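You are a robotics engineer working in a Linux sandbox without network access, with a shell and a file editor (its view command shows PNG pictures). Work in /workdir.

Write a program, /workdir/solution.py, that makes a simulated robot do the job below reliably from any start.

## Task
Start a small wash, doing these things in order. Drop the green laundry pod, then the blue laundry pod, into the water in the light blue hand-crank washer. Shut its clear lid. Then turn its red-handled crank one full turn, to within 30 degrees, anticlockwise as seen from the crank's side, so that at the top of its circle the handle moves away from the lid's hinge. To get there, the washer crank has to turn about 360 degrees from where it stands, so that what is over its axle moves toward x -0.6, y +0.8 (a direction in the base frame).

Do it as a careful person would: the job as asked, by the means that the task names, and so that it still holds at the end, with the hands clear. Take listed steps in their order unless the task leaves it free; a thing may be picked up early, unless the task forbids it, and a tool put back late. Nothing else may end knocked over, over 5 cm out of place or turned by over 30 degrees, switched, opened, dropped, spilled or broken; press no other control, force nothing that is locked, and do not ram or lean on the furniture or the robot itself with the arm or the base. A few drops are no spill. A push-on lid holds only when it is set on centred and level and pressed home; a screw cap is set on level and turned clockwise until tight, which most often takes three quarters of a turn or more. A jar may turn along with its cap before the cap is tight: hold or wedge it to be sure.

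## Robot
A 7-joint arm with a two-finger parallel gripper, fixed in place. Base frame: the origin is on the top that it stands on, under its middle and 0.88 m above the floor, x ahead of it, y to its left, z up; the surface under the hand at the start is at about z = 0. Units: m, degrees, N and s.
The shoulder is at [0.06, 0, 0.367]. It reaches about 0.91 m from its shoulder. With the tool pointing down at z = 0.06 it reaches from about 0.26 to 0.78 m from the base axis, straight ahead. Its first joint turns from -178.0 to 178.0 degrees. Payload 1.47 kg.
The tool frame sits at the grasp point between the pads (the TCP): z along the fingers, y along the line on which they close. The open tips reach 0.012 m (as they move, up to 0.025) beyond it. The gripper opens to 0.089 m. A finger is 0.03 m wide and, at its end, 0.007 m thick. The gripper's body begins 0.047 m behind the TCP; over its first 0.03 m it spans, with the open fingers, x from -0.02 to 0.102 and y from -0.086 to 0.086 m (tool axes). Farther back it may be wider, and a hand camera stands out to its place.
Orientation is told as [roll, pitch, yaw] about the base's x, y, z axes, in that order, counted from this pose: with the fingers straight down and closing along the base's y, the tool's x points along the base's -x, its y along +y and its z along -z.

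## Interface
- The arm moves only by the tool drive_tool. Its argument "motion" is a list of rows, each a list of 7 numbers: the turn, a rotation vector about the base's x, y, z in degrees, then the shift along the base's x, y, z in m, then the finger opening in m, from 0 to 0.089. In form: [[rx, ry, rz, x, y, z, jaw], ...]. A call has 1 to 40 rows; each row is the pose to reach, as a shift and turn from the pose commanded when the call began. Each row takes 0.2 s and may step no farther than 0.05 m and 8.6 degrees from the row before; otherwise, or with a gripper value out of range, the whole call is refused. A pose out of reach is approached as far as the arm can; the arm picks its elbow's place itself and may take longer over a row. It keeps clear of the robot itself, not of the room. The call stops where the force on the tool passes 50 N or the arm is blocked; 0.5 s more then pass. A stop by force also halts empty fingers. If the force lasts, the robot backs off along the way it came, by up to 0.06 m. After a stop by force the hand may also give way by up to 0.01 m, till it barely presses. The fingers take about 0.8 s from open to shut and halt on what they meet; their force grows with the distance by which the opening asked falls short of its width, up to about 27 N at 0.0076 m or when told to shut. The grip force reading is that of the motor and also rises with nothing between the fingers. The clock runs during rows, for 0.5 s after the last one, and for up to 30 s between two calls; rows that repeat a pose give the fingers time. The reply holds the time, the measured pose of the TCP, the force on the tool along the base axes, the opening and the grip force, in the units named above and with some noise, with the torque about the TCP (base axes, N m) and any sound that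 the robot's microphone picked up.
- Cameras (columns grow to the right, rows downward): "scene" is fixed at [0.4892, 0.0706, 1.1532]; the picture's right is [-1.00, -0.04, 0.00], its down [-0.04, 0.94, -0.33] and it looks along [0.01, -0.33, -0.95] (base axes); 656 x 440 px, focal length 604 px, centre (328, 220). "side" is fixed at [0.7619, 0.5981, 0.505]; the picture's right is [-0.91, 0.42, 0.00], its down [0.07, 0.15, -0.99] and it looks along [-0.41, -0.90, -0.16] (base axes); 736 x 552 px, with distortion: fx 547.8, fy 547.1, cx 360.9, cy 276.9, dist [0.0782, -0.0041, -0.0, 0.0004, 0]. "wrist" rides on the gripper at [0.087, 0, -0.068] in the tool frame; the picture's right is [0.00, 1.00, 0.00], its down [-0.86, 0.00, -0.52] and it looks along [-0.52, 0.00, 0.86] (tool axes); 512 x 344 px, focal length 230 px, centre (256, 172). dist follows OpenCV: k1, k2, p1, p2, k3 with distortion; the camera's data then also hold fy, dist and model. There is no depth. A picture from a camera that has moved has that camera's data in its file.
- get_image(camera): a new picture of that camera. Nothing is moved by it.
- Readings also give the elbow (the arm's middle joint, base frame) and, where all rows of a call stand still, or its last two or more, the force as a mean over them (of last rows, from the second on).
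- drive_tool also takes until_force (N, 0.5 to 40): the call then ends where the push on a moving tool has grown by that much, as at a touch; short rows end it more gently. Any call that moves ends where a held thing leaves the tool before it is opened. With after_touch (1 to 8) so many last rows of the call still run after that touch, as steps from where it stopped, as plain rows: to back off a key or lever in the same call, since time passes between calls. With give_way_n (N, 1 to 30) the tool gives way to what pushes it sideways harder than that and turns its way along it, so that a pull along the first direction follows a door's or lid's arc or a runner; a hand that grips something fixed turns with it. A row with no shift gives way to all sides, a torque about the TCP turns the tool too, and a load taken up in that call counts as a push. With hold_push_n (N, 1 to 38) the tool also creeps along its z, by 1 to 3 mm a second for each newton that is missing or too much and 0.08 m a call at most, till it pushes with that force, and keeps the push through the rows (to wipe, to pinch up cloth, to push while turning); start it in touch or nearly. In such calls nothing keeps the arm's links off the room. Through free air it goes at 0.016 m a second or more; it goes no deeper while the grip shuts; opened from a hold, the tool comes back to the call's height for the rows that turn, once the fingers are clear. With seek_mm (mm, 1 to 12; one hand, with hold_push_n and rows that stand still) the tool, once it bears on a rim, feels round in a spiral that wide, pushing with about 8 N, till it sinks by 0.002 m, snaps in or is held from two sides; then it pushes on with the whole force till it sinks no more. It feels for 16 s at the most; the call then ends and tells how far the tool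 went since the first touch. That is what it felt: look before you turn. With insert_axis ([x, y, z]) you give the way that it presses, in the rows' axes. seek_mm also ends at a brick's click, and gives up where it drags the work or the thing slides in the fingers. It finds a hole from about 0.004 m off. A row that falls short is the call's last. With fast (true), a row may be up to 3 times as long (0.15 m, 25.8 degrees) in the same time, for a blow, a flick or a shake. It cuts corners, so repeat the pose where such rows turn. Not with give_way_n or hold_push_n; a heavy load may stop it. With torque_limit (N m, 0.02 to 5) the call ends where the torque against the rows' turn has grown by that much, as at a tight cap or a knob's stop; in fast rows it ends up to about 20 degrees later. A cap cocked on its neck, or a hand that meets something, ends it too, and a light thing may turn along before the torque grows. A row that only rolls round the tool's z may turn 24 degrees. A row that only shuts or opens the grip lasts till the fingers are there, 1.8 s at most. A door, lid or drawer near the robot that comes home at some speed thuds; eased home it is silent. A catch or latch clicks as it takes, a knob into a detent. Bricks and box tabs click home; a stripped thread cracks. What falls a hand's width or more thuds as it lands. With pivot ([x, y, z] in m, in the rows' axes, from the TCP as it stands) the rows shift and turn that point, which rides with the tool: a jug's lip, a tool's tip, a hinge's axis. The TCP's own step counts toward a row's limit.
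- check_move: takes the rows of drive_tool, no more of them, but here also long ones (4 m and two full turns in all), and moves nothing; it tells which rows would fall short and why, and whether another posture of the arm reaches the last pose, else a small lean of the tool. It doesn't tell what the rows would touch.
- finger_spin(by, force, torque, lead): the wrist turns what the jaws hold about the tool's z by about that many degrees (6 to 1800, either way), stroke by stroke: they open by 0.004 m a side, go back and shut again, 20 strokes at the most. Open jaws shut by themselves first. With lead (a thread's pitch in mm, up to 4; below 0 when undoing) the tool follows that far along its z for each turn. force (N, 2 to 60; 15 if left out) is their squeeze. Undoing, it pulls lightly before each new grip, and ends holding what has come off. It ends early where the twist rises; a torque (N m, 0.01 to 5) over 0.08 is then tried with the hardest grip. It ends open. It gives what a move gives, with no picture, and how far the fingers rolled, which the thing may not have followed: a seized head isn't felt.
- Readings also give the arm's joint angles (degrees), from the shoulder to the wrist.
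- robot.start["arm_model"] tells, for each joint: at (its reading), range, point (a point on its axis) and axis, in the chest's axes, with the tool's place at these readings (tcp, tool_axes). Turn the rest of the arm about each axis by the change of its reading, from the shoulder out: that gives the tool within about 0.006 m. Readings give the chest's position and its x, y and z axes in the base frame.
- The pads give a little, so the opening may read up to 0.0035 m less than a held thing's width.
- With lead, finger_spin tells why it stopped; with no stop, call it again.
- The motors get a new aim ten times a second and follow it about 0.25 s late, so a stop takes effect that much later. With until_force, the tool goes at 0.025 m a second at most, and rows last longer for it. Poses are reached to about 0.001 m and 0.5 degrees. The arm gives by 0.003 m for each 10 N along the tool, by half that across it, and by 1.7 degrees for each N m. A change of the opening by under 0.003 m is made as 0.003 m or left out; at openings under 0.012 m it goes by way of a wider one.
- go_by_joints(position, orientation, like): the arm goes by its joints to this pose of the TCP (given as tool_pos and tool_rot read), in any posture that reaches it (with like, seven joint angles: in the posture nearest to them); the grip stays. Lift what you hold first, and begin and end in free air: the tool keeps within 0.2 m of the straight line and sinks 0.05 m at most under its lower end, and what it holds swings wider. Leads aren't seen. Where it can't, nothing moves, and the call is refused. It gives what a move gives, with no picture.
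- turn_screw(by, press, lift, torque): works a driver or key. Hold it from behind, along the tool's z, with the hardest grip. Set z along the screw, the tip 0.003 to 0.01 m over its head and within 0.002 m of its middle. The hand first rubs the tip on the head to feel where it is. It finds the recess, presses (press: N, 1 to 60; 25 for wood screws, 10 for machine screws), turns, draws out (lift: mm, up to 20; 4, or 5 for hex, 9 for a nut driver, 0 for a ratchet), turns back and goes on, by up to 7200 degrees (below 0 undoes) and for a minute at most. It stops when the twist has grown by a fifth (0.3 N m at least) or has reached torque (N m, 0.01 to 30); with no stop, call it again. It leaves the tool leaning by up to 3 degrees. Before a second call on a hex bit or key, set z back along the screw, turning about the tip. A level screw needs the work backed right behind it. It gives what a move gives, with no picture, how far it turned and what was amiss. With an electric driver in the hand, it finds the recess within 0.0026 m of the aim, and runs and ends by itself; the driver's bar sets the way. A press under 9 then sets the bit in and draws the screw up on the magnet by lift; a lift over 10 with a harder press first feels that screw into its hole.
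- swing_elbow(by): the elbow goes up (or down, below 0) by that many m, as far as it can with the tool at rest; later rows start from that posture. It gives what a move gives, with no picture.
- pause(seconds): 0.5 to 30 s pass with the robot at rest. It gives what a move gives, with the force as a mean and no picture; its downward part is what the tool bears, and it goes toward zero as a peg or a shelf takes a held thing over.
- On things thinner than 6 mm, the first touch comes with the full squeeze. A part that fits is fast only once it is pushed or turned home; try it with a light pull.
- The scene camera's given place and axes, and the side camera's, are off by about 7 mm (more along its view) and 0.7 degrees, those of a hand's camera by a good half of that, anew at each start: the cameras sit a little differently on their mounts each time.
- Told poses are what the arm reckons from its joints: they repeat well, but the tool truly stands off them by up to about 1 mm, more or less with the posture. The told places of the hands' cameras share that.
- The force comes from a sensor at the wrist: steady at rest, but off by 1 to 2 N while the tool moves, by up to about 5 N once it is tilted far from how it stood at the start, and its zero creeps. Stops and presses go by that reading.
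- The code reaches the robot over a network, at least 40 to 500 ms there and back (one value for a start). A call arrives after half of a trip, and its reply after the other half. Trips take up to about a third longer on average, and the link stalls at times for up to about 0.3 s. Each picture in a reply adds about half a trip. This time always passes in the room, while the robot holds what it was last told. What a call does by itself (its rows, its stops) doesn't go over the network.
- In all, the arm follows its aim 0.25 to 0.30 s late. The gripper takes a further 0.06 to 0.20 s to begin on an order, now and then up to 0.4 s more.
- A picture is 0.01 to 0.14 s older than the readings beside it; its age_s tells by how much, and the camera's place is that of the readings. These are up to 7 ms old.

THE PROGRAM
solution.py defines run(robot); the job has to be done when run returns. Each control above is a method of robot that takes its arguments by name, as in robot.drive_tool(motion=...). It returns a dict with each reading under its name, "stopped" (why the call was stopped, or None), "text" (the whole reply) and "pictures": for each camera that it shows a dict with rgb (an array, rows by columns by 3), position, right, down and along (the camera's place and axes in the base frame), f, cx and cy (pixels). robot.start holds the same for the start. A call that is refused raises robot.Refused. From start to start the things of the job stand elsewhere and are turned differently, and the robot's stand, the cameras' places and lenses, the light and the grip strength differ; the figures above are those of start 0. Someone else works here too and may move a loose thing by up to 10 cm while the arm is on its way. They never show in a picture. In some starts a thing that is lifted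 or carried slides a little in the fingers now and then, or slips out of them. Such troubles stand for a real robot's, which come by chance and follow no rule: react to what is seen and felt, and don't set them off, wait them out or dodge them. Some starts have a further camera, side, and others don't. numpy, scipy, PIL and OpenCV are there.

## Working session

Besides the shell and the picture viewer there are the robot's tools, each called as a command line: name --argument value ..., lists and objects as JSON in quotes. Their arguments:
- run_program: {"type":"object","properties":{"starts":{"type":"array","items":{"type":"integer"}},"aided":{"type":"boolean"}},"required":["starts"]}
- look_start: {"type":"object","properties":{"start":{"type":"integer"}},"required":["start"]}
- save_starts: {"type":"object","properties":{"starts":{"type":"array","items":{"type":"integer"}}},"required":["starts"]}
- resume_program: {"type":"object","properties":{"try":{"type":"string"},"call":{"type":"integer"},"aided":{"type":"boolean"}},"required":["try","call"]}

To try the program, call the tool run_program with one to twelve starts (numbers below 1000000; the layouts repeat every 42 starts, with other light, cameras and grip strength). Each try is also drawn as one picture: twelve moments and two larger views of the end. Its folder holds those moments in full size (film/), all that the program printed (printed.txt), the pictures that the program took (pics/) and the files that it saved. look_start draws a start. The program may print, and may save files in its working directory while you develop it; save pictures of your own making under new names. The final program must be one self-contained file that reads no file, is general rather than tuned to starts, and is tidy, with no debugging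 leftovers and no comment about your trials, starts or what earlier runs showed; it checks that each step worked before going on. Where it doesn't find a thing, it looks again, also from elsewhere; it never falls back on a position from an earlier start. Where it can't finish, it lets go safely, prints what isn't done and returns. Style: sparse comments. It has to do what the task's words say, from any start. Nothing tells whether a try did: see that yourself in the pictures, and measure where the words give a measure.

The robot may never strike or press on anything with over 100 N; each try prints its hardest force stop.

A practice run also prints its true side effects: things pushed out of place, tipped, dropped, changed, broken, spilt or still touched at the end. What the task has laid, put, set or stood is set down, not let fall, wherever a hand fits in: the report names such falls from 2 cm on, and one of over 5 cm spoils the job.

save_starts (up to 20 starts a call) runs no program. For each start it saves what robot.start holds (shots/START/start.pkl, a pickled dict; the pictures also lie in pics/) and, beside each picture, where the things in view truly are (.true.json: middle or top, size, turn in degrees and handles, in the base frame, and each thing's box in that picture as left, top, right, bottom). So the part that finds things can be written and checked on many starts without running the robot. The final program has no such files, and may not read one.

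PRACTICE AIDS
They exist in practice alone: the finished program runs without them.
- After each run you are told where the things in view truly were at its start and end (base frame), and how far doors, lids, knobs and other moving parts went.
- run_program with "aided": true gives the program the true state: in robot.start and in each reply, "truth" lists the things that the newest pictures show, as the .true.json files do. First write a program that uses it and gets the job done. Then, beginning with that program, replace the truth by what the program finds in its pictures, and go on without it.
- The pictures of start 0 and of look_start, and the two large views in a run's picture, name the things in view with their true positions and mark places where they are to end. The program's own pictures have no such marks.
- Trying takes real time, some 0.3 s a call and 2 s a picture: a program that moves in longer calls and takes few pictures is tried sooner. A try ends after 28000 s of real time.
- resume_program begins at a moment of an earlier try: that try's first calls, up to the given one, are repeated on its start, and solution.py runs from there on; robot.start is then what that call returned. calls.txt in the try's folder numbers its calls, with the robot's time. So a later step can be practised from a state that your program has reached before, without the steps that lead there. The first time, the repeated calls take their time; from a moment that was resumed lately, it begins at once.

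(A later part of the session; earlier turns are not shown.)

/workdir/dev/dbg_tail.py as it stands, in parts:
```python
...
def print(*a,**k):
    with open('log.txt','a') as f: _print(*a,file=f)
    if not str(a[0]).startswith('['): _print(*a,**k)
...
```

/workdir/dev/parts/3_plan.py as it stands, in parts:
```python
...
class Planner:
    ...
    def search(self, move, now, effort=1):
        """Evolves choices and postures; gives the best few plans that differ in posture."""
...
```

```bash
cd /workdir/dev; cat parts/1_arm.py parts/2_world.py parts/6_move.py
```

```text
"""Start a small wash: green pod, blue pod, shut the lid, one turn of the crank."""
import cv2
import numpy as np
from scipy.optimize import least_squares
from scipy.spatial.transform import Rotation

DEG = np.pi / 180
EX, EY, EZ = np.eye(3)
TOOL_DOWN = np.diag([-1.0, 1.0, -1.0])


class Trouble(Exception):
    """A step could not be done."""


def turn(axis, angle):
    angle = np.asarray(angle, float)
    flat = Rotation.from_rotvec(angle.reshape(-1, 1) * axis).as_matrix()
    return flat.reshape(angle.shape + (3, 3))


def lean(x, y):
    return Rotation.from_rotvec(np.stack([x, y, 0 * x], -1).reshape(-1, 3)).as_matrix().reshape(x.shape + (3, 3))


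def apply(rot, vec):
    return (rot @ np.asarray(vec)[..., None])[..., 0]


def unit(vec):
    return vec / np.linalg.norm(vec, axis=-1, keepdims=True)


def wrap(angle, period=2 * np.pi):
    return (angle + period / 2) % period - period / 2


def stack(*columns):
    return np.stack(np.broadcast_arrays(*columns), -1)


class Placement:
    """A frame that stands on the counter, given in the base frame."""

    def __init__(self, x, y, yaw):
        self.origin = np.array([x, y, 0.0])
        self.yaw = yaw
        self.rot = turn(EZ, yaw)

    def to_base(self, points):
        return np.asarray(points) @ self.rot.T + self.origin

    def to_local(self, points):
        return (np.asarray(points) - self.origin) @ self.rot


# ---------------------------------------------------------------- kinematics

SHOULDER = np.array([0.06, 0.0, 0.367])
LINKS = [(SHOULDER, 0), ((0, 0, 0), -1), ((0, -0.293, 0), 1), ((0.0525, 0, 0), 1),
         ((0.0775, -0.3425, 0), 1), ((0, 0, 0), 1), ((0.076, 0.097, 0), -1)]
FLANGE_TO_TCP = 0.15
Q_LOW = np.array([-170, -75, -88, 5, -170, -88, -168]) * DEG
Q_HIGH = np.array([170, 95, 88, 150, 170, 170, 168]) * DEG
EASY_LOW = np.array([-150, -60, -45, 17, -100, -60, -156]) * DEG
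EASY_HIGH = np.array([150, 65, 45, 135, 100, 150, 156]) * DEG


def from_reading(angles):
    q = np.array(angles, float)
    q[3] = 180 - q[3]
    return q * DEG


def to_reading(q):
    angles = q / DEG
    angles[3] = 180 - angles[3]
    return angles.tolist()


def chain(q):
    """Axes and origins of the seven links and the tool, for rows of joint angles."""
    n = len(q)
    rots, origins = np.empty((n, 8, 3, 3)), np.empty((n, 8, 3))
    x, y, z = (np.tile(axis, (n, 1)) for axis in (EX, EY, EZ))
    at = np.zeros((n, 3))
    cos, sin = np.cos(q)[..., None], np.sin(q)[..., None]
    for i, (offset, twist) in enumerate(LINKS):
        at = at + offset[0] * x + offset[1] * y + offset[2] * z
        if twist:
            y, z = twist * z, -twist * y
        x, y = cos[:, i] * x + sin[:, i] * y, cos[:, i] * y - sin[:, i] * x
        rots[:, i, :, 0], rots[:, i, :, 1], rots[:, i, :, 2], origins[:, i] = x, y, z, at
    rots[:, 7], origins[:, 7] = rots[:, 6], at + FLANGE_TO_TCP * z
    return rots, origins


def tool_pose(q):
    rots, origins = chain(np.atleast_2d(q))
    return (origins[:, 7], rots[:, 7]) if np.ndim(q) == 2 else (origins[0, 7], rots[0, 7])


def solve(q, pos, rot, steps):
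    """Least-motion inverse kinematics, as the robot does it; gives the angles and the miss."""
    for step in range(steps + 1):
        rots, origins = chain(q)
        spin = 0.5 * np.cross(rots[:, 7], rot, axis=1).sum(2)
        shift = pos - origins[:, 7]
        if step == steps:
            break
        axes = rots[:, :7, :, 2]
        jac = np.concatenate([np.cross(axes, origins[:, 7:] - origins[:, :7]), axes], 2)
        gram = jac.transpose(0, 2, 1) @ jac + 2e-4 * np.eye(6)
        move = (jac @ np.linalg.solve(gram, np.concatenate([shift, spin], 1)[..., None]))[..., 0]
        move *= 0.4 / np.maximum(0.4, np.abs(move).max(1, keepdims=True))
        q = np.clip(q + move, Q_LOW, Q_HIGH)
    askew = np.linalg.norm(rot - rots[:, 7], axis=(1, 2))
    return q, np.linalg.norm(shift, axis=1) + 0.1 * askew


def track(q, pos, rot, key=0):
    """Postures along tool paths (N, K, ...), followed both ways from the pose `key`."""
    path, miss = np.empty(pos.shape[:2] + (7,)), np.empty(pos.shape[:2])
    path[:, key], miss[:, key] = solve(q, pos[:, key], rot[:, key], 14)
    for k in [*range(key + 1, pos.shape[1]), *range(key - 1, -1, -1)]:
        before = path[:, k - 1 if k > key else k + 1]
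        path[:, k], miss[:, k] = solve(before, pos[:, k], rot[:, k], 3)
    return path, miss.max(1)


# ---------------------------------------------------------------- shapes and clearance

ARM, HAND, PAD = range(3)
WANTED_GAP = np.array([0.022, 0.012, 0.007])
TRAVEL_GAP = np.array([0.022, 0.019, 0.019])

# Link (-1 is the base, 7 the tool), two ends, radius, number of spheres.
CAPSULES = [
    (-1, (0.06, 0, 0.12), (0.06, 0, 0.24), 0.052, 3),
    (0, (0, 0, -0.07), (0, 0, 0), 0.051, 2),
    (0, (0, -0.02, 0), (0, 0.03, 0), 0.053, 2),
    (1, (0, 0, 0.08), (0, -0.11, 0.075), 0.054, 3),
    (1, (0, -0.12, 0.03), (0, -0.19, 0), 0.051, 2),
    (2, (0, 0, -0.08), (0.035, 0, -0.03), 0.049, 2),
    (2, (0.0525, 0.025, 0), (0.0525, -0.025, 0), 0.052, 2),
    (3, (0, 0, 0.078), (0.0775, -0.085, 0.072), 0.053, 4),
    (3, (0.0775, -0.08, 0.03), (0.0775, -0.075, -0.006), 0.047, 2),
    (3, (0.0775, -0.11, 0), (0.0775, -0.17, 0), 0.044, 3),
    (4, (0, 0.003, -0.14), (0, 0.035, -0.1), 0.044, 2),
    (4, (0, 0.055, -0.065), (0, 0.06, 0), 0.043, 3),
    (5, (0, 0, -0.025), (0, 0, 0.03), 0.045, 2),
    (5, (0.038, 0, 0.012), (0.076, 0, 0), 0.049, 2),
    (5, (0.076, 0.03, 0), (0.076, 0.06, 0), 0.046, 2),
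    (7, (0, 0, -0.16), (0, 0, -0.16), 0.047, 1),
    (7, (0.005, -0.048, -0.16), (0.005, -0.048, -0.16), 0.014, 1),
    (7, (0, -0.015, -0.125), (0, 0.015, -0.125), 0.04, 2),
    (7, (0, -0.026, -0.092), (0, 0.026, -0.092), 0.032, 3),
    (7, (0, -0.036, -0.066), (0, 0.036, -0.066), 0.023, 4),
    (7, (-0.044, -0.009, -0.089), (-0.044, 0.009, -0.089), 0.016, 2),
    (7, (-0.044, -0.009, -0.111), (-0.044, 0.009, -0.111), 0.016, 2),
    (7, (0.048, 0, -0.114), (0.068, 0, -0.099), 0.011, 2),
    (7, (0.093, 0, -0.078), (0.093, 0, -0.078), 0.022, 1)]
BALLS = [(link, centre, radius) for link, a, b, radius, count in CAPSULES
         for centre in np.linspace(a, b, count)]
BALL_LINK = np.array([ball[0] for ball in BALLS])
BALL_CENTRE = np.array([ball[1] for ball in BALLS])
FINGER_RADII = [0.012, 0.014, 0.015, 0.011, 0.011, 0.01, 0.01, 0.006, 0.006, 0.006]
FINGER_KINDS = [HAND] * 3 + [PAD] * 7
RADIUS = np.array([ball[2] for ball in BALLS] + FINGER_RADII * 2)
LINK = np.r_[BALL_LINK, [7] * 2 * len(FINGER_RADII)]
KIND = np.r_[np.where(BALL_LINK == 7, HAND, ARM), FINGER_KINDS * 2]
BULKY = (RADIUS > 0.0105)[:, None]
SELF_PAIRS = np.nonzero(((LINK[:, None] >= 5) & (LINK <= 2) & (BULKY | (LINK <= 0)))
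                        | ((LINK[:, None] == 4) & (LINK <= 1))
                        | ((LINK[:, None] == 7) & (LINK >= 3) & (LINK <= 4) & BULKY))
SELF_GAP = RADIUS[SELF_PAIRS[0]] + RADIUS[SELF_PAIRS[1]] + 0.012 * (LINK[SELF_PAIRS[1]] <= 0)

# The robot's own stand, in the base frame. Boxes are two corners, posts are x, y, radius, top.
STAND_BOXES = [((-0.17, -0.131, 0.066), (0.146, 0.212, 0.101)),
               ((-0.15, 0.07, 0.79), (-0.015, 0.23, 0.88)),
               ((-0.03, -0.03, 0.1), (0.02, 0.03, 0.15))]
STAND_POSTS = [(-0.115, 0.17, 0.031, 0.86), (0.0, 0.0, 0.105, 0.07), (0.06, 0.0, 0.064, 0.11)]

# The workplace in its own frame: x along the wall from the sink, y out from the wall.
COUNTER_LENGTH, COUNTER_DEPTH = 1.75, 0.62
SHELF_DEPTH, SHELF_TOP = 0.245, 0.59
ROOM_BOXES = [((-2, -1, -1), (3, 0, 3)),
              ((COUNTER_LENGTH, -1, -1), (3, 3, 3)),
              ((-2, -1, 0.567), (3, SHELF_DEPTH, SHELF_TOP)),
              ((-2, -1, 0.915), (3, SHELF_DEPTH, 1.3)),
              ((-2, -1, SHELF_TOP), (0.505, 0.225, 0.92)),
              ((1.025, -1, SHELF_TOP), (3, 0.225, 0.69)),
              ((1.28, -1, SHELF_TOP), (3, 0.225, 0.92)),
              ((0.75, -1, 0.535), (0.77, 0.22, 0.57)),
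              ((0.75, -1, 0.41), (0.77, 0.03, 0.92)),
              ((0.75, -1, 0.885), (0.77, 0.22, 0.92)),
              ((-0.5, -1, -1), (0.0, 0.3, 0.57)),
              ((1.235, 0.11, -1), (1.345, 0.29, 0.04)),
              ((1.28, 0.19, -1), (1.4, 0.27, 0.1)),
              ((1.39, 0.35, -1), (1.56, 0.46, 0.08)),
              ((0.57, 0.13, 0.2), (0.59, 0.2, 0.238)),
              ((0.11, 0.44, -1), (0.21, 0.54, 0.035))]
ROOM_POSTS = [(0.58, 0.141, 0.051, 0.17), (0.58, 0.141, 0.02, 0.238), (0.336, 0.192, 0.064, 0.147),
              (0.41, 0.219, 0.016, 0.14), (0.43, 0.226, 0.014, 0.14), (0.16, 0.1, 0.043, 0.225),
              (1.5, 0.25, 0.152, 0.33)]

# The washer in its own frame: x along the crank's axle, y toward the lid's hinge.
RIM_INSIDE, RIM_RADIUS, RIM_TOP, WATER_LEVEL = 0.1083, 0.115, 0.21, 0.105
HINGE = np.array([0.0, 0.12, 0.216])
LID_RADIUS, LID_FACE, LID_OPEN, KNOB_OUT = 0.116, 0.005, 75 * DEG, 0.171
AXLE_HEIGHT, CRANK_THROW = 0.15, 0.075
HANDLE_FROM, HANDLE_TO, HANDLE_RADIUS = 0.148, 0.215, 0.011
WASHER_BOXES = [((-0.125, -0.101, -1), (0.125, 0.101, 0.013)),
                ((0.095, -0.029, -1), (0.126, 0.029, 0.192)),
                ((0.12, -0.015, 0.135), (0.138, 0.015, 0.165)),
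                ((-0.026, 0.108, 0.195), (0.026, 0.13, 0.224))]

POD_WIDTH, POD_DIAGONAL, POD_HEIGHT = 0.033, 0.045, 0.017


def finger_reach(jaw):
    """How far the finger tips reach past the TCP."""
    return np.sqrt(0.055 ** 2 - (jaw / 2 - 0.0085) ** 2) - 0.03


def finger_balls(jaw):
    half, tip = jaw / 2, finger_reach(jaw)
    swing = np.arcsin((half - 0.0085) / 0.055) + 26 * DEG
    one = np.stack([stack(0, 0.035 + 0.046 * np.sin(swing), 0.046 * np.cos(swing) - 0.091),
                    stack(0, half + 0.025, tip - 0.061), stack(0, half + 0.012, tip - 0.046),
                    stack(-0.006, half + 0.008, tip - 0.031), stack(0.006, half + 0.008, tip - 0.031),
                    stack(-0.007, half + 0.005, tip - 0.017), stack(0.007, half + 0.005, tip - 0.017),
                    *(stack(x, half + 0.0035, tip - 0.0055) for x in (-0.01, 0, 0.01))], 1)
    return np.concatenate([one, one * [1, -1, 1]], 1)


def robot_balls(q, jaw):
    rots, origins = chain(q)
    parts = [np.broadcast_to(BALL_CENTRE[BALL_LINK < 0], (len(q), (BALL_LINK < 0).sum(), 3))]
    for link in np.unique(BALL_LINK[BALL_LINK >= 0]):
        parts.append(BALL_CENTRE[BALL_LINK == link] @ rots[:, link].transpose(0, 2, 1) + origins[:, link, None])
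    fingers = finger_balls(np.broadcast_to(jaw, len(q)))
    parts.append(fingers @ rots[:, 7].transpose(0, 2, 1) + origins[:, 7, None])
    return np.concatenate(parts, 1)


def outside(*overs):
    """Signed distance from how far a point lies beyond each pair of a solid's faces."""
    deepest, square = overs[0], np.maximum(overs[0], 0) ** 2
    for over in overs[1:]:
        deepest, square = np.maximum(deepest, over), square + np.maximum(over, 0) ** 2
    return np.sqrt(square) + np.minimum(deepest, 0)


def split(points):
    return np.ascontiguousarray(np.moveaxis(points, -1, 0), np.float32)


def distance_to_solids(points, boxes=(), posts=()):
    x, y, z = xyz = split(points)
    nearest = np.full(x.shape, 9, np.float32)
    for low, high in boxes:
        np.minimum(nearest, outside(*(np.maximum(a - v, v - b) for v, a, b in zip(xyz, low, high))), nearest)
    for px, py, radius, top in posts:
        np.minimum(nearest, outside(np.sqrt((x - px) ** 2 + (y - py) ** 2) - radius, z - top), nearest)
    return nearest


def distance_to_tub(points):
    x, y, z = split(points)
    wall = outside(np.abs(np.hypot(x, y) - (RIM_RADIUS - 0.006) + 0.09 * np.maximum(RIM_TOP - z, 0)) - 0.006,
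                   z - RIM_TOP - 0.002)
    return np.minimum(wall, distance_to_solids(points, WASHER_BOXES, [(0.0, 0.0, 0.09, WATER_LEVEL + 0.01)]))


def distance_to_lid(points, lowest, highest):
    """Distance to all that the lid and its knob sweep between two angles."""
    x, y, z = split(points - HINGE)
    angle = np.clip(np.arctan2(z, -y), lowest, highest).astype(np.float32)
    cos, sin = np.cos(angle), np.sin(angle)
    out, up = z * sin - y * cos, y * sin + z * cos
    disc = outside(np.sqrt(x * x + (out - 0.12) ** 2) - LID_RADIUS, np.abs(up - 0.002) - 0.003)
    knob = outside(np.sqrt(x * x + (out - KNOB_OUT) ** 2) - 0.016, np.abs(up - 0.016) - 0.015)
    return disc, knob


def distance_to_crank(points, angle):
    x, y, z = split(points - AXLE_HEIGHT * EZ)
    cos, sin = np.float32(np.cos(angle)), np.float32(np.sin(angle))
    out, across = z * cos - y * sin, y * cos + z * sin
    arm = outside(np.abs(x - 0.14) - 0.007, np.abs(across) - 0.01, np.abs(out - CRANK_THROW / 2) - 0.047)
    handle = outside(np.sqrt(across ** 2 + (out - CRANK_THROW) ** 2) - HANDLE_RADIUS,
                     np.maximum(HANDLE_FROM - x, x - HANDLE_TO))
    return arm, handle


def handle_point(x, angle):
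    return stack(x, -CRANK_THROW * np.sin(angle), AXLE_HEIGHT + CRANK_THROW * np.cos(angle))


class World:
    """What is known of the surroundings."""

    def __init__(self):
        self.stand_margin = 0.002
        self.room = None
        self.washer = None
        self.washer_doubt = 0.025
        self.lid = (LID_OPEN - 3 * DEG, LID_OPEN + 3 * DEG)
        self.crank = 0.0
        self.pods = {}
        self.carrying = False

    def clearances(self, q, jaw, lid=None, crank=None, touching=(), wanted=WANTED_GAP):
        """Each posture's gap to each kind of thing, as a share of the gap wanted."""
        balls = robot_balls(q, jaw)
        pads, shares = KIND == PAD, {}

        def note(name, distance, doubt, among):
            if name in touching:
                among = among & ~pads
            shares[name] = ((distance - RADIUS) / (wanted[KIND] + doubt))[:, among].min(1)

        moving = LINK >= 1
        note('counter', balls[..., 2], 0.0, moving)
        note('stand', distance_to_solids(balls, STAND_BOXES, STAND_POSTS) - self.stand_margin, 0.0, moving)
        a, b = SELF_PAIRS
        apart = np.sqrt(sum((v[:, a] - v[:, b]) ** 2 for v in split(balls)))
        shares['self'] = (apart - SELF_GAP).min(1) / 0.018
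        if self.room is not None:
            note('room', distance_to_solids(self.room.to_local(balls), ROOM_BOXES, ROOM_POSTS), 0.014, moving)
            if self.carrying:
                shares['edge'] = (COUNTER_DEPTH + 0.08 - self.room.to_local(balls[:, -1])[:, 1]) / 0.06
        for colour, pod in self.pods.items():
            post = (float(pod.origin[0]), float(pod.origin[1]), 0.023, POD_HEIGHT)
            note(colour, distance_to_solids(balls, posts=[post]), 0.0, moving)
        if self.washer is None:
            beyond = np.linalg.norm(balls[..., :2] - SHOULDER[:2], axis=-1)
            note('washer', outside(0.17 - beyond, balls[..., 2] - 0.44), 0.0, moving)
            return shares
        local, doubt = self.washer.to_local(balls), self.washer_doubt
        disc, knob = distance_to_lid(local, *(self.lid if lid is None else lid))
        arm, handle = distance_to_crank(local, self.crank if crank is None else crank)
        note('washer', np.minimum(distance_to_tub(local), arm), doubt, moving)
        note('lid', disc, doubt, moving)
        note('knob', knob, doubt, moving)
        note('handle', handle, doubt, moving)
        return shares

    def gaps(self, q, jaw, **state):
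        return np.stack(list(self.clearances(q, jaw, **state).values()), 1)

    def clearance(self, q, jaw, **state):
        return self.gaps(q, jaw, **state).min(1)

    def sight_gap(self, eyes, places):
        """How narrowly the lines from each eye to some places pass the stand, the tub and its lid."""
        lines = np.linspace(places, eyes[:, None], 24)[4:]
        gap = distance_to_solids(lines, STAND_BOXES, STAND_POSTS)
        if self.washer is not None:
            local = self.washer.to_local(lines)
            gap = np.min([gap, distance_to_tub(local), distance_to_lid(local, *self.lid)[0]], 0)
        return gap.min((0, 2))


# ---------------------------------------------------------------- moving

class Arm:
    """The robot, with the pose that it was last told to hold."""

    def __init__(self, robot, world):
        self.robot, self.world, self.planner = robot, world, Planner(world)
        self.jaw = min(WIDE, robot.start['opening'])
        self.clicks = 0
        self.note(robot.start)

    def note(self, reply, aim=None):
        self.reply = reply
        self.stopped = reply['stopped'] or ('out of reach' if 'out of reach' in reply['text'] else None)
        self.q = from_reading(reply['joint angles'])
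        self.opening, self.force = reply['opening'], np.array(reply['wrist_force'])
        self.clicks += 'click' in reply['text']
        self.pos = np.array(reply['tool_pos'])
        self.rot = Rotation.from_euler('xyz', reply['tool_rot'], degrees=True).as_matrix() @ TOOL_DOWN
        if aim is not None and not self.stopped:
            self.pos, self.rot = aim
        return self.stopped

    def view(self, camera):
        picture = self.robot.get_image(camera=camera)['pictures'][camera]
        return View(picture, camera == 'wrist', self.q, self.opening)

    def wait(self, seconds):
        self.note(self.robot.pause(seconds=seconds), (self.pos, self.rot))

    def drive(self, poses, **guards):
        """One row for each pose. Gives the reason if the arm stopped short."""
        for first in range(0, len(poses), 40):
            part = poses[first:first + 40]
            rows = [[*Rotation.from_matrix(rot @ self.rot.T).as_rotvec(degrees=True), *(pos - self.pos), self.jaw]
                    for pos, rot in part]
            if self.note(self.robot.drive_tool(motion=np.array(rows).tolist(), **guards), part[-1]):
                return self.stopped
        return None

    def follow(self, places, rots, speed=0.1, **guards):
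        """Goes straight from pose to pose."""
        poses, (pos, rot) = [], (self.pos, self.rot)
        for next_pos, next_rot in zip(places, rots):
            spin = Rotation.from_matrix(next_rot @ rot.T).as_rotvec()
            count = int(np.ceil(max(np.linalg.norm(next_pos - pos) / (0.2 * speed), np.linalg.norm(spin) / (5 * DEG), 1)))
            poses += [(pos + (next_pos - pos) * share, Rotation.from_rotvec(spin * share).as_matrix() @ rot)
                      for share in np.arange(1, count + 1) / count]
            pos, rot = next_pos, next_rot
        return self.drive(poses, **guards)

    def back_out(self, plan):
        """Returns along a plan from wherever the tool has got to."""
        passed = max(np.argmin(np.linalg.norm(plan.pos - self.pos, axis=1)) - 1, 0)
        self.follow(plan.pos[passed::-1], plan.rot[passed::-1])

    def grip(self, jaw):
        self.jaw = jaw
        return self.drive([(self.pos, self.rot)] * 2)

    def gain_room(self):
        for _ in range(4):
            before = self.world.clearance(self.q[None], self.jaw)[0]
            if before > 0.9:
                return
            self.follow(*self.planner.way_out(self.q, self.jaw), until_force=8)
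            if self.world.clearance(self.q[None], self.jaw)[0] < before + 0.05:
                return

    def by_joints(self, goal, like):
        pos, rot = tool_pose(goal)
        angles = Rotation.from_matrix(rot @ TOOL_DOWN).as_euler('xyz', degrees=True)
        try:
            reply = self.robot.go_by_joints(position=pos.tolist(), orientation=angles.tolist(), like=to_reading(like))
        except self.robot.Refused:
            return 'refused'
        return self.note(reply, (pos, rot))

    def by_tool(self, goal):
        """Leads the tool where the joints would, if the arm then stays clear."""
        pos, rot = tool_pose(joint_line(self.q, goal))
        postures, miss = track(self.q[None], pos[None], rot[None])
        clearance = self.world.clearance(postures[0], self.jaw)
        if miss[0] > 0.002 or clearance.min() < min(0.5, clearance[0] - 0.1):
            return 'refused'
        return self.follow(pos[1:], rot[1:])

    def travel(self, goal):
        """Goes to a posture round all that is known. Gives the reason if it did not get there."""
        for _ in range(4):
            way = self.planner.transit(self.q, goal, self.jaw)
            if way is None:
                return 'no way'
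            stages = []
            for a, b in zip(way, way[1:]):
                count = int(np.ceil((np.abs(b - a) / DEG / [30, 25, 30, 25, 50, 40, 90]).max() + 1e-6))
                stages += list(np.linspace(a, b, count + 1)[1:])
            for stage in stages:
                stopped = self.by_joints(stage, stage)
                if stopped == 'refused':
                    stopped = self.by_tool(stage)
                if stopped == 'refused':
                    self.planner.barred.append(stage)
                    break
                if stopped:
                    return stopped
                off = np.linalg.norm(np.diff(robot_balls(np.array([self.q, stage]), self.jaw), axis=0), axis=2).max()
                if stage is stages[-1]:
                    if off > 0.006:
                        stopped = self.by_joints(goal, 2 * goal - self.q)
                    return None if stopped == 'refused' else stopped
                if off > 0.03:
                    break
        return 'no way'
```

```bash
cd /workdir/dev; cat parts/5_things.py; cat t_guide.py; cat dbg_tail.py; cat anom.sh
```

```text
# ---------------------------------------------------------------- finding the washer and the pods

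PLATE_TOP = 0.012
PLATE_CORNERS = np.array([(0.123, 0.0995), (-0.124, 0.0995), (-0.124, -0.0995), (0.123, -0.0995)])
MOUNT_DOUBT = np.array([0.004, 0.004, 0.006] + [0.4 * DEG] * 3)
POD_TINTS = {'green': (125, 28, 0.3), 'blue': (226, 17, 0.36)}
FILM_HEIGHT = 0.0085


def washer_features(view):
    """Pictures in which the rim, the handle and the foot plate are high."""
    red, green, blue = cv2.split(np.log(view.rgb + 0.03))
    return (np.clip(0.5 * (blue + green) - red, 0, 0.45), 0.5 * np.clip(red - np.maximum(green, blue), 0, 1.2),
            0.5 * np.minimum(red, blue))


def find_washer(views, room, crank=0.0):
    """A rough place from the rim's ring and the red handle; None if either is not seen."""
    cell = 0.004
    grid = room.to_base(stack(*np.meshgrid(np.arange(-0.1, COUNTER_LENGTH, cell),
                                           np.arange(-0.1, COUNTER_DEPTH + 0.15, cell)), RIM_TOP))
    radius = cell * np.hypot(*np.mgrid[-33:34, -33:34])
    rim, inside = (np.exp(-0.5 * ((radius - middle) / 0.004) ** 2) for middle in (RIM_INSIDE + 0.004, 0.096))
    ring = rim / rim.sum() - inside / inside.sum()
    scores = [cv2.filter2D(view.sample(np.minimum(washer_features(view)[0], 0.3) * view.open, grid), -1, ring)
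              for view in views]
    total = sum(cv2.dilate(score, np.ones((3, 3) if view.on_hand else (9, 9))) for score, view in zip(scores, views))
    best = grid.reshape(-1, 3)[np.argmax(cv2.GaussianBlur(total, (0, 0), 1))]
    nearby = np.linalg.norm(grid - best, axis=2) < 0.045
    peaks = [(score[nearby].max(), grid[nearby][np.argmax(score[nearby])]) for score in scores]
    seen = [(view, strength, centre - RIM_TOP * EZ) for view, (strength, centre) in zip(views, peaks) if strength > 0.045]
    if not seen:
        return None
    yaws = np.arange(0, 360, 1.0) * DEG
    handle = handle_point(np.linspace(0.165, 0.205, 5), crank) @ turn(EZ, -yaws)
    red = sum(view.sample(cv2.GaussianBlur(view.tint(358, 9, 0.45), (0, 0), 2), handle + centre).mean(1)
              for view, _, centre in seen)
    if red.max() < 0.25:
        return None
    centre = np.average([centre for *_, centre in seen], 0, [strength * view.trust for view, strength, _ in seen])
    return Placement(centre[0], centre[1], yaws[np.argmax(np.convolve(np.tile(red, 3), np.ones(5), 'same')[360:720])])


def washer_outlines(eye, crank):
    """Points on the washer's edges as seen from an eye, the way to each edge's high side, and its feature."""
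    around = np.linspace(0, 2 * np.pi, 72, endpoint=False)
    outward = stack(np.cos(around), np.sin(around), 0)
    axis = handle_point(np.linspace(HANDLE_FROM + 0.012, HANDLE_TO - 0.008, 9), crank)
    flank = unit(np.cross(axis - eye, EX))
    corners = np.c_[PLATE_CORNERS, [PLATE_TOP] * 4]
    sides = [(np.linspace(a, b, 16)[1:-1], unit(np.cross(EZ, b - a))) for a, b in zip(corners, np.roll(corners, -1, 0))]
    points = [RIM_INSIDE * outward + RIM_TOP * EZ, axis + HANDLE_RADIUS * flank, axis - HANDLE_RADIUS * flank]
    ways = [outward, -flank, flank]
    for side, inward in sides:
        shows_its_face = (side[0] - eye) @ inward > 0
        points.append(side - PLATE_TOP * EZ * shows_its_face)
        ways.append(np.tile(inward, (len(side), 1)))
    kinds = np.repeat([0, 1, 1, 2, 2, 2, 2], [len(part) for part in points])
    points = np.concatenate(points)
    sight = points[:, None] + (eye - points)[:, None] * np.linspace(0, 1, 60)[:, None]
    hidden = distance_to_solids(sight, WASHER_BOXES[1:2], [(0.0, 0.0, RIM_RADIUS, RIM_TOP)]).min(1) < 0.004
    return points, np.concatenate(ways), kinds, ~hidden | (kinds == 0)


def match_edges(view, features, washer, crank, reach):
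    """Looks across each expected edge for the real one, up to `reach` metres away."""
    points, ways, kinds, in_sight = washer_outlines(washer.to_local(view.eye), crank)
    at = view.project(washer.to_base(points))
    along = view.project(washer.to_base(points + 1e-3 * np.where(kinds[:, None] == 1, EX, np.cross(EZ, ways)))) - at
    normal = unit(along[:, ::-1] * [1, -1])
    normal *= np.sign(((view.project(washer.to_base(points + 1e-3 * ways)) - at) * normal).sum(1, keepdims=True))
    span = max(2.5, reach * view.focal[0] / np.linalg.norm(washer.to_base(RIM_TOP * EZ) - view.eye))
    offsets = np.arange(-span - 1.5, span + 1.6, 0.25)
    line = at[:, None] + normal[:, None] * offsets[:, None]
    profile = np.choose(kinds[:, None], [read(image, line) for image in features])
    step = (profile[:, 12:] - profile[:, :-12]) * (read(view.open, line).min(1, keepdims=True) > 0.9)
    offsets = offsets[6:-6]
    near_top = np.maximum(step - 0.7 * step.max(1, keepdims=True), 0)
    near_top *= np.abs(offsets - offsets[step.argmax(1), None]) < 2.5
    shift = near_top @ offsets / (near_top.sum(1) + 1e-9)
    in_sight &= read(view.open, at[None])[0] > 0.9
    return {'found': at + normal * shift[:, None], 'normal': normal, 'kinds': kinds, 'in_sight': in_sight,
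            'weight': in_sight * ramp(step.max(1), 0.04, 0.15) * np.array([1.0, 1.3, 0.6])[kinds]}


class WasherFit:
    """The washer's place, its crank's angle and the wrist camera's mounting error, fitted to edges."""

    def __init__(self, views, washer, crank, mount, mount_doubt, reach):
        features = [washer_features(view) for view in views]
        first = np.r_[washer.origin[:2], washer.yaw, crank, mount]
        doubt = np.r_[0.05, 0.05, 0.5, 12 * DEG, mount_doubt]

        def misses(x):
            washer = Placement(*x[:3])
            for view, match in zip(views, matches):
                view.remount(x[4:])
                points = washer.to_base(washer_outlines(match['eye'], x[3])[0])
                yield ((view.project(points) - match['found']) * match['normal']).sum(1)

        def residuals(scaled):
            weighted = [np.arcsinh(miss / 0.7) * match['weight'] * 0.4
                        for miss, match in zip(misses(first + scaled * doubt), matches)]
            return np.concatenate(weighted + [scaled])

        scaled = np.zeros(10)
        for span in (reach, 0.6 * reach, 0.006, 0.004):
            x = first + scaled * doubt
            matches = []
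            for view, images in zip(views, features):
                view.remount(x[4:])
                matches.append(match_edges(view, images, Placement(*x[:3]), x[3], span))
                matches[-1]['eye'] = Placement(*x[:3]).to_local(view.eye)
            scaled = least_squares(residuals, scaled, max_nfev=12).x
        x = first + scaled * doubt
        self.washer, self.crank, self.mount = Placement(*x[:3]), x[3], x[4:]
        good = np.concatenate([(np.abs(miss) < 1.5) & (match['weight'] > 0.2) for miss, match in zip(misses(x), matches)])
        kinds, in_sight = (np.concatenate([match[key] for match in matches]) for key in ('kinds', 'in_sight'))
        self.matched = np.bincount(kinds, good)
        self.share = self.matched / np.maximum(np.bincount(kinds, in_sight), 1)
        self.sound = self.share[0] > 0.55 and self.matched[0] > 25 and self.matched[1] + 0.3 * self.matched[2] > 7


def pod_tint(view, colour):
    """How much each pixel looks like a pod's gel, which is nearly black in shade."""
    hue, saturation, value = cv2.split(cv2.cvtColor(cv2.GaussianBlur(view.rgb, (0, 0), 0.6), cv2.COLOR_RGB2HSV))
    middle, spread, least = POD_TINTS[colour]
    return (ramp(np.abs(wrap(hue - middle, 360)), 1.3 * spread, 0.7 * spread)
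            * ramp(saturation, 0.7 * least, 1.3 * least) * ramp(saturation * value, 0.02, 0.04))


def find_pods(view, colour, room):
    """Places on the counter that show a pod of a colour, the likeliest first."""
    cell = 0.002
    grid = room.to_base(stack(*np.meshgrid(np.arange(-0.05, COUNTER_LENGTH, cell),
                                           np.arange(-0.05, COUNTER_DEPTH + 0.08, cell)), FILM_HEIGHT))
    radius = cell * np.hypot(*np.mgrid[-17:18, -17:18])
    body, around = (radius > 0.007) & (radius < 0.017), (radius > 0.027) & (radius < 0.034)
    tint = pod_tint(view, colour)
    score = cv2.filter2D(view.sample(tint, grid), -1, body / body.sum() - 1.5 * around / around.sum())
    score = cv2.GaussianBlur(score, (0, 0), 1)
    peaks = np.argwhere((score > 0.22) & (score == cv2.dilate(score, np.ones((21, 21)))))
    places = [grid[row, column] for row, column in peaks]
    pods = [fit_pod(view, tint, place) for place in places if over_counter(room, place, 0.03)
            and distance_to_solids(room.to_local(np.linspace(place, view.eye, 200)), ROOM_BOXES).min() > -0.01]
    return sorted((pod for pod in pods if pod.likeness > 0.35), key=lambda pod: -pod.likeness)


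def fit_pod(view, tint, middle):
    """Fits the coloured square and the pale film round it, part of which the square's dome may hide."""
    pale = np.log(view.rgb.min(2) + 0.05)
    along = np.linspace(-1, 1, 9)
    sight = middle - view.eye
    overhang = (POD_HEIGHT - FILM_HEIGHT) * sight / max(-sight[2], 0.02)
    middle, yaw = middle - 0.3 * overhang * [1, 1, 0], 0.0
    for reach, swing in ((0.005, 45 * DEG), (0.0012, 9 * DEG)):
        x, y, yaws = np.meshgrid(*[np.linspace(-reach, reach, 7)] * 2, yaw + np.linspace(-swing, swing, 19))
        centres = (middle + stack(x, y, 0)).reshape(-1, 1, 3)
        sides = turn(EZ, -yaws.reshape(-1, 1) - np.arange(4) * np.pi / 2)
        hidden = np.maximum(sides[..., :1, :] @ overhang - 0.004, 0)

        def ring(image, out, length):
            points = stack(out + hidden, length * along, 0) @ sides
            return view.sample(image, centres + points.reshape(len(centres), -1, 3))

        film = ring(pale, 0.0205, 0.02)
        inner = np.clip(film - ring(pale, 0.015, 0.013), -0.8, 0.8).mean(1)
        outer = np.clip(film - ring(pale, 0.0255, 0.02), -0.3, 0.3).mean(1)
        colour = ring(tint, 0.0135, 0.013).mean(1) - ring(tint, 0.023, 0.02).mean(1)
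        best = np.argmax(0.5 * inner + 2 * outer + 0.5 * colour)
        middle, yaw = centres[best, 0], yaws.flat[best]
    pod = Placement(middle[0], middle[1], yaw)
    pod.likeness = colour[best] * (0.3 + 0.7 * ramp(outer[best], 0.0, 0.1))
    pod.whole = ring(view.open, 0.019, 0.019)[best].min() > 0.5
    return pod


def over_counter(room, points, slack):
    x, y, _ = np.moveaxis(room.to_local(points), -1, 0)
    return (x > -slack) & (x < COUNTER_LENGTH) & (y > 0) & (y < COUNTER_DEPTH + slack)
from feas import *
np.set_printoptions(precision=0,suppress=True)
L=eval(sys.argv[1])
for s in L:
    d,T=load(s);w=S.World();w.room=trueroom(s,T);w.washer=truewasher(T);w.washer_doubt=0.002;w.lid=(0,0)
    P=S.Planner(w);q=S.from_reading(d['joint angles']);at=0;out=[];t0=time.time()
    while at<359:
        for span in sorted({min(k,360-at) for k in (180,120,90,60)},reverse=True):
            w.crank=at*S.DEG;m=S.GuideCrank(w.washer,at*S.DEG,(at+span)*S.DEG);p=P.search(m,q)[0]
            if p.clearance>.7 and p.score>-.2: out.append(f'{at}+{span}:{p.clearance:.1f}/{p.score:.1f}');q=p.postures[-1];break
        else: span=min(60,360-at);out.append(f'{at} CLAMP')
        at+=span
    print(s,out,'t%.0f'%(time.time()-t0),flush=True)


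import time as _time, functools as _ft
_T0=_time.process_time();_ROBOT=[None]
def _log(*a): print('[%4.0f %3.0f]'%(_ROBOT[0].reply.get('t',0) if _ROBOT[0] else 0,_time.process_time()-_T0),*a,flush=True)
def _wrap(cls,name,after):
    f=getattr(cls,name)
    def g(self,*a,**k):
        r=f(self,*a,**k);after(self,r,*a,**k);return r
    setattr(cls,name,g)
def _P(p): return None if p is None else '(%.4f %.4f %.1f)'%(*p.origin[:2],p.yaw/DEG)
def _Q(q): return str(np.round(to_reading(q)).astype(int).tolist()).replace(' ','')
_wrap(Arm,'__init__',lambda s,r,*a:_ROBOT.__setitem__(0,s))
def _note(s,r,reply,aim=None):
    heard=[l for l in reply['text'].split('\n') if 'heard' in l]
    if r or heard: _log('   !',r,heard,'F',reply['wrist_force'],'pos',reply['tool_pos'])
_wrap(Arm,'note',_note)
def _bj(s,r,goal,like):
    dev=np.abs(s.q-goal).max()/DEG;cl=s.world.clearances(s.q[None],s.jaw);k=min(cl,key=lambda n:cl[n][0])
    if r or dev>6 or cl[k][0]<.5: _log('   go',r,_Q(goal),'dev %.0f'%dev,k,'%.2f'%cl[k][0])
_wrap(Arm,'by_joints',_bj)
_wrap(Arm,'travel',lambda s,r,g: r and _log('  travel',r))
_wrap(Arm,'grip',lambda s,r,j: (0.01<j<0.029 or .039<j<.04) and _log('  grip',s.opening,s.reply['grip_force'],'F',s.reply['wrist_force'],'crank %.0f'%(s.world.crank/DEG)))
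_wrap(Job,'reach',lambda s,p,m,plans=None:_log('reach',type(m).__name__,'%.2f'%p.clearance,_Q(s.arm.q),'%.0f-%.0f'%(m.start/DEG,m.end/DEG) if hasattr(m,'start') else ''))
_wrap(WasherFit,'__init__',lambda s,r,v,*a:_log('  fit',len(v),_P(s.washer),'c %.1f'%(s.crank/DEG),s.matched.astype(int),s.share.round(2),s.sound,(s.mount/[1e-3,1e-3,1e-3,DEG,DEG,DEG]).round(1) if len(v)>1 else ''))
_wrap(Job,'pods_in',lambda s,r,v,c:_log('  pods',c,[(_P(p),round(float(p.likeness),2),bool(p.whole)) for p in r]))
_wrap(Job,'in_tub',lambda s,r,v,c:_log('  tub',c,r if r is None else r.round(3)))
_fr=find_room
def find_room(v):
    r=_fr(v);_log('room',len(v),'%.2f'%r[0],_P(r[1]));return r
_print=print
def print(*a,**k):
    with open('log.txt','a') as f: _print(*a,file=f)
    if not str(a[0]).startswith('['): _print(*a,**k)
import json as _json
_JOB=[None]
_wrap(Job,'__init__',lambda s,r,*a:_JOB.__setitem__(0,s))
def _view(s,r,cam):
    w=s.world;f=lambda p:p and [*map(float,p.origin[:2]),float(p.yaw)]
    with open('views.txt','a') as o: o.write(_json.dumps(dict(cam=cam,q=s.q.tolist(),jaw=s.opening,mount=_JOB[0].mount.tolist(),washer=f(w.washer),room=f(w.room),crank=float(w.crank),eye=r.eye.tolist()))+'\n')
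_wrap(Arm,'view',_view)
#!/bin/sh
# anomalies in the logs of a run batch
for d in /workdir/runs/$1*; do echo "== $(basename $d) $(tail -1 $d/log.txt)"; grep -E "^\S+.*(   !|travel|False|room [0-9] 0\.[0-7]|tub .* None|reach [A-Za-z]* (-|0\.[0-6])|dev (1[5-9]|[2-9][0-9])|dev [0-9]* [a-z]* (-|0\.[0-4])|pods [a-z]* \[\]$|Crank)" $d/log.txt | grep -v "pods .*False" | sed 's/the force on the tool changed.*as far along as the tool got/touch/' | cut -c1-170; done
```

```bash
cd /workdir/runs; cat */log.txt | grep " fit " | python3 -c "
import sys,re,collections
H={1:collections.Counter(),2:collections.Counter()}
for l in sys.stdin:
    m=re.search(r'fit (\d) .* \[ *(\d+) +(\d+) +(\d+)\] \[.*?\] (True|False)',l)
    if not m: continue
    n,a,b,c=map(int,m.groups()[:4])
    if m.group(5)=='True' and n in H: H[n][b]+=1
for n in H: print(n,sorted(H[n].items()))
"; cat /workdir/dev/parts/4_see.py | sed -n 1,75p
```

```text
1 [(6, 2), (7, 8), (8, 12), (9, 10), (10, 6), (11, 5), (12, 8), (13, 11), (14, 6), (15, 7), (16, 5), (17, 21), (18, 359)]
2 [(22, 2), (24, 1), (25, 8), (26, 8), (27, 6), (28, 6), (29, 5), (30, 8), (31, 6), (32, 6), (33, 3), (34, 6), (35, 18), (36, 133)]
# ---------------------------------------------------------------- pictures

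def ramp(value, low, high):
    return np.clip((value - low) / (high - low), 0, 1)


class View:
    """A white-balanced picture and its pinhole camera."""

    def __init__(self, picture, on_hand, q, jaw):
        self.on_hand, self.trust = on_hand, 1.0 if on_hand else 0.25
        self.told_eye = self.eye = np.array(picture['position'], float)
        self.told_axes = self.axes = np.array([picture[name] for name in ('right', 'down', 'along')], float).T
        self.focal = np.array([picture['f'], picture.get('fy') or picture['f']])
        self.centre = np.array([picture['cx'], picture['cy']]) - 0.5
        rgb = np.asarray(picture['rgb'], np.float32) + 2
        if picture.get('dist') is not None:
            lens = np.vstack([np.c_[np.diag(self.focal), self.centre], EZ])
            rgb = cv2.undistort(rgb, lens, np.array(picture['dist'], float)) + 1
        smooth = cv2.blur(rgb, (5, 5))
        self.burnt = smooth.max(2) > 235
        pale = smooth[::3, ::3][~self.burnt[::3, ::3]]
        pale = pale[pale.min(1) > 0.72 * pale.max(1)]
        if len(pale) > 50:
            pale = pale[pale.sum(1) >= np.percentile(pale.sum(1), 85)]
            rgb /= np.median(pale / pale[:, 1:2], 0)
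        self.rgb = rgb / 255
        self.hue, self.saturation, self.value = cv2.split(cv2.cvtColor(self.rgb, cv2.COLOR_RGB2HSV))
        self.open = self.past_robot(q, jaw)

    def remount(self, error):
        """Corrects the wrist camera's told pose by a shift and a turn in its own axes."""
        if self.on_hand:
            self.eye = self.told_eye + self.told_axes @ error[:3]
            self.axes = self.told_axes @ Rotation.from_rotvec(error[3:]).as_matrix()

    def past_robot(self, q, jaw):
        """One where the robot does not hide the room, else zero."""
        free = np.ones(self.hue.shape, np.float32)
        balls = robot_balls(q[None], jaw)[0]
        depths = (balls - self.eye) @ self.axes[:, 2]
        for pixel, depth, radius in zip(self.project(balls), depths, RADIUS):
            if depth > 2.5 * radius and np.abs(pixel).max() < 3000:
                size = self.focal[0] * (radius + (0.002 if self.on_hand else 0.012)) / depth
                cv2.circle(free, tuple(np.round(pixel).astype(int).tolist()), int(size), 0, -1)
        return free

    def tint(self, hue, spread, saturation):
        """How much each pixel looks like a colour, from 0 to 1."""
        return (ramp(np.abs(wrap(self.hue - hue, 360)), 1.3 * spread, 0.7 * spread)
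                * ramp(self.saturation, 0.7 * saturation, 1.3 * saturation) * ramp(self.value, 0.08, 0.16))

    def project(self, points):
        seen = (np.asarray(points) - self.eye) @ self.axes
        return self.centre + self.focal * seen[..., :2] / np.maximum(seen[..., 2:], 1e-3)

    def rays(self, pixels):
        flat = (np.asarray(pixels) - self.centre) / self.focal
        return unit(flat @ self.axes[:, :2].T + self.axes[:, 2])

    def cast(self, pixels, height):
        rays = self.rays(pixels)
        return self.eye + rays * (height - self.eye[2]) / np.minimum(rays[..., 2:], -1e-3)

    def sample(self, image, points):
        return read(image, self.project(points))


def read(image, pixels):
    """Values of an image between its pixels; zero outside."""
    rows = np.clip(pixels, -9, 9999).astype(np.float32).reshape(-1, *pixels.shape[-2:])
    values = cv2.remap(image, rows, None, cv2.INTER_LINEAR)
    return values.reshape(pixels.shape[:-1] + image.shape[2:])
```

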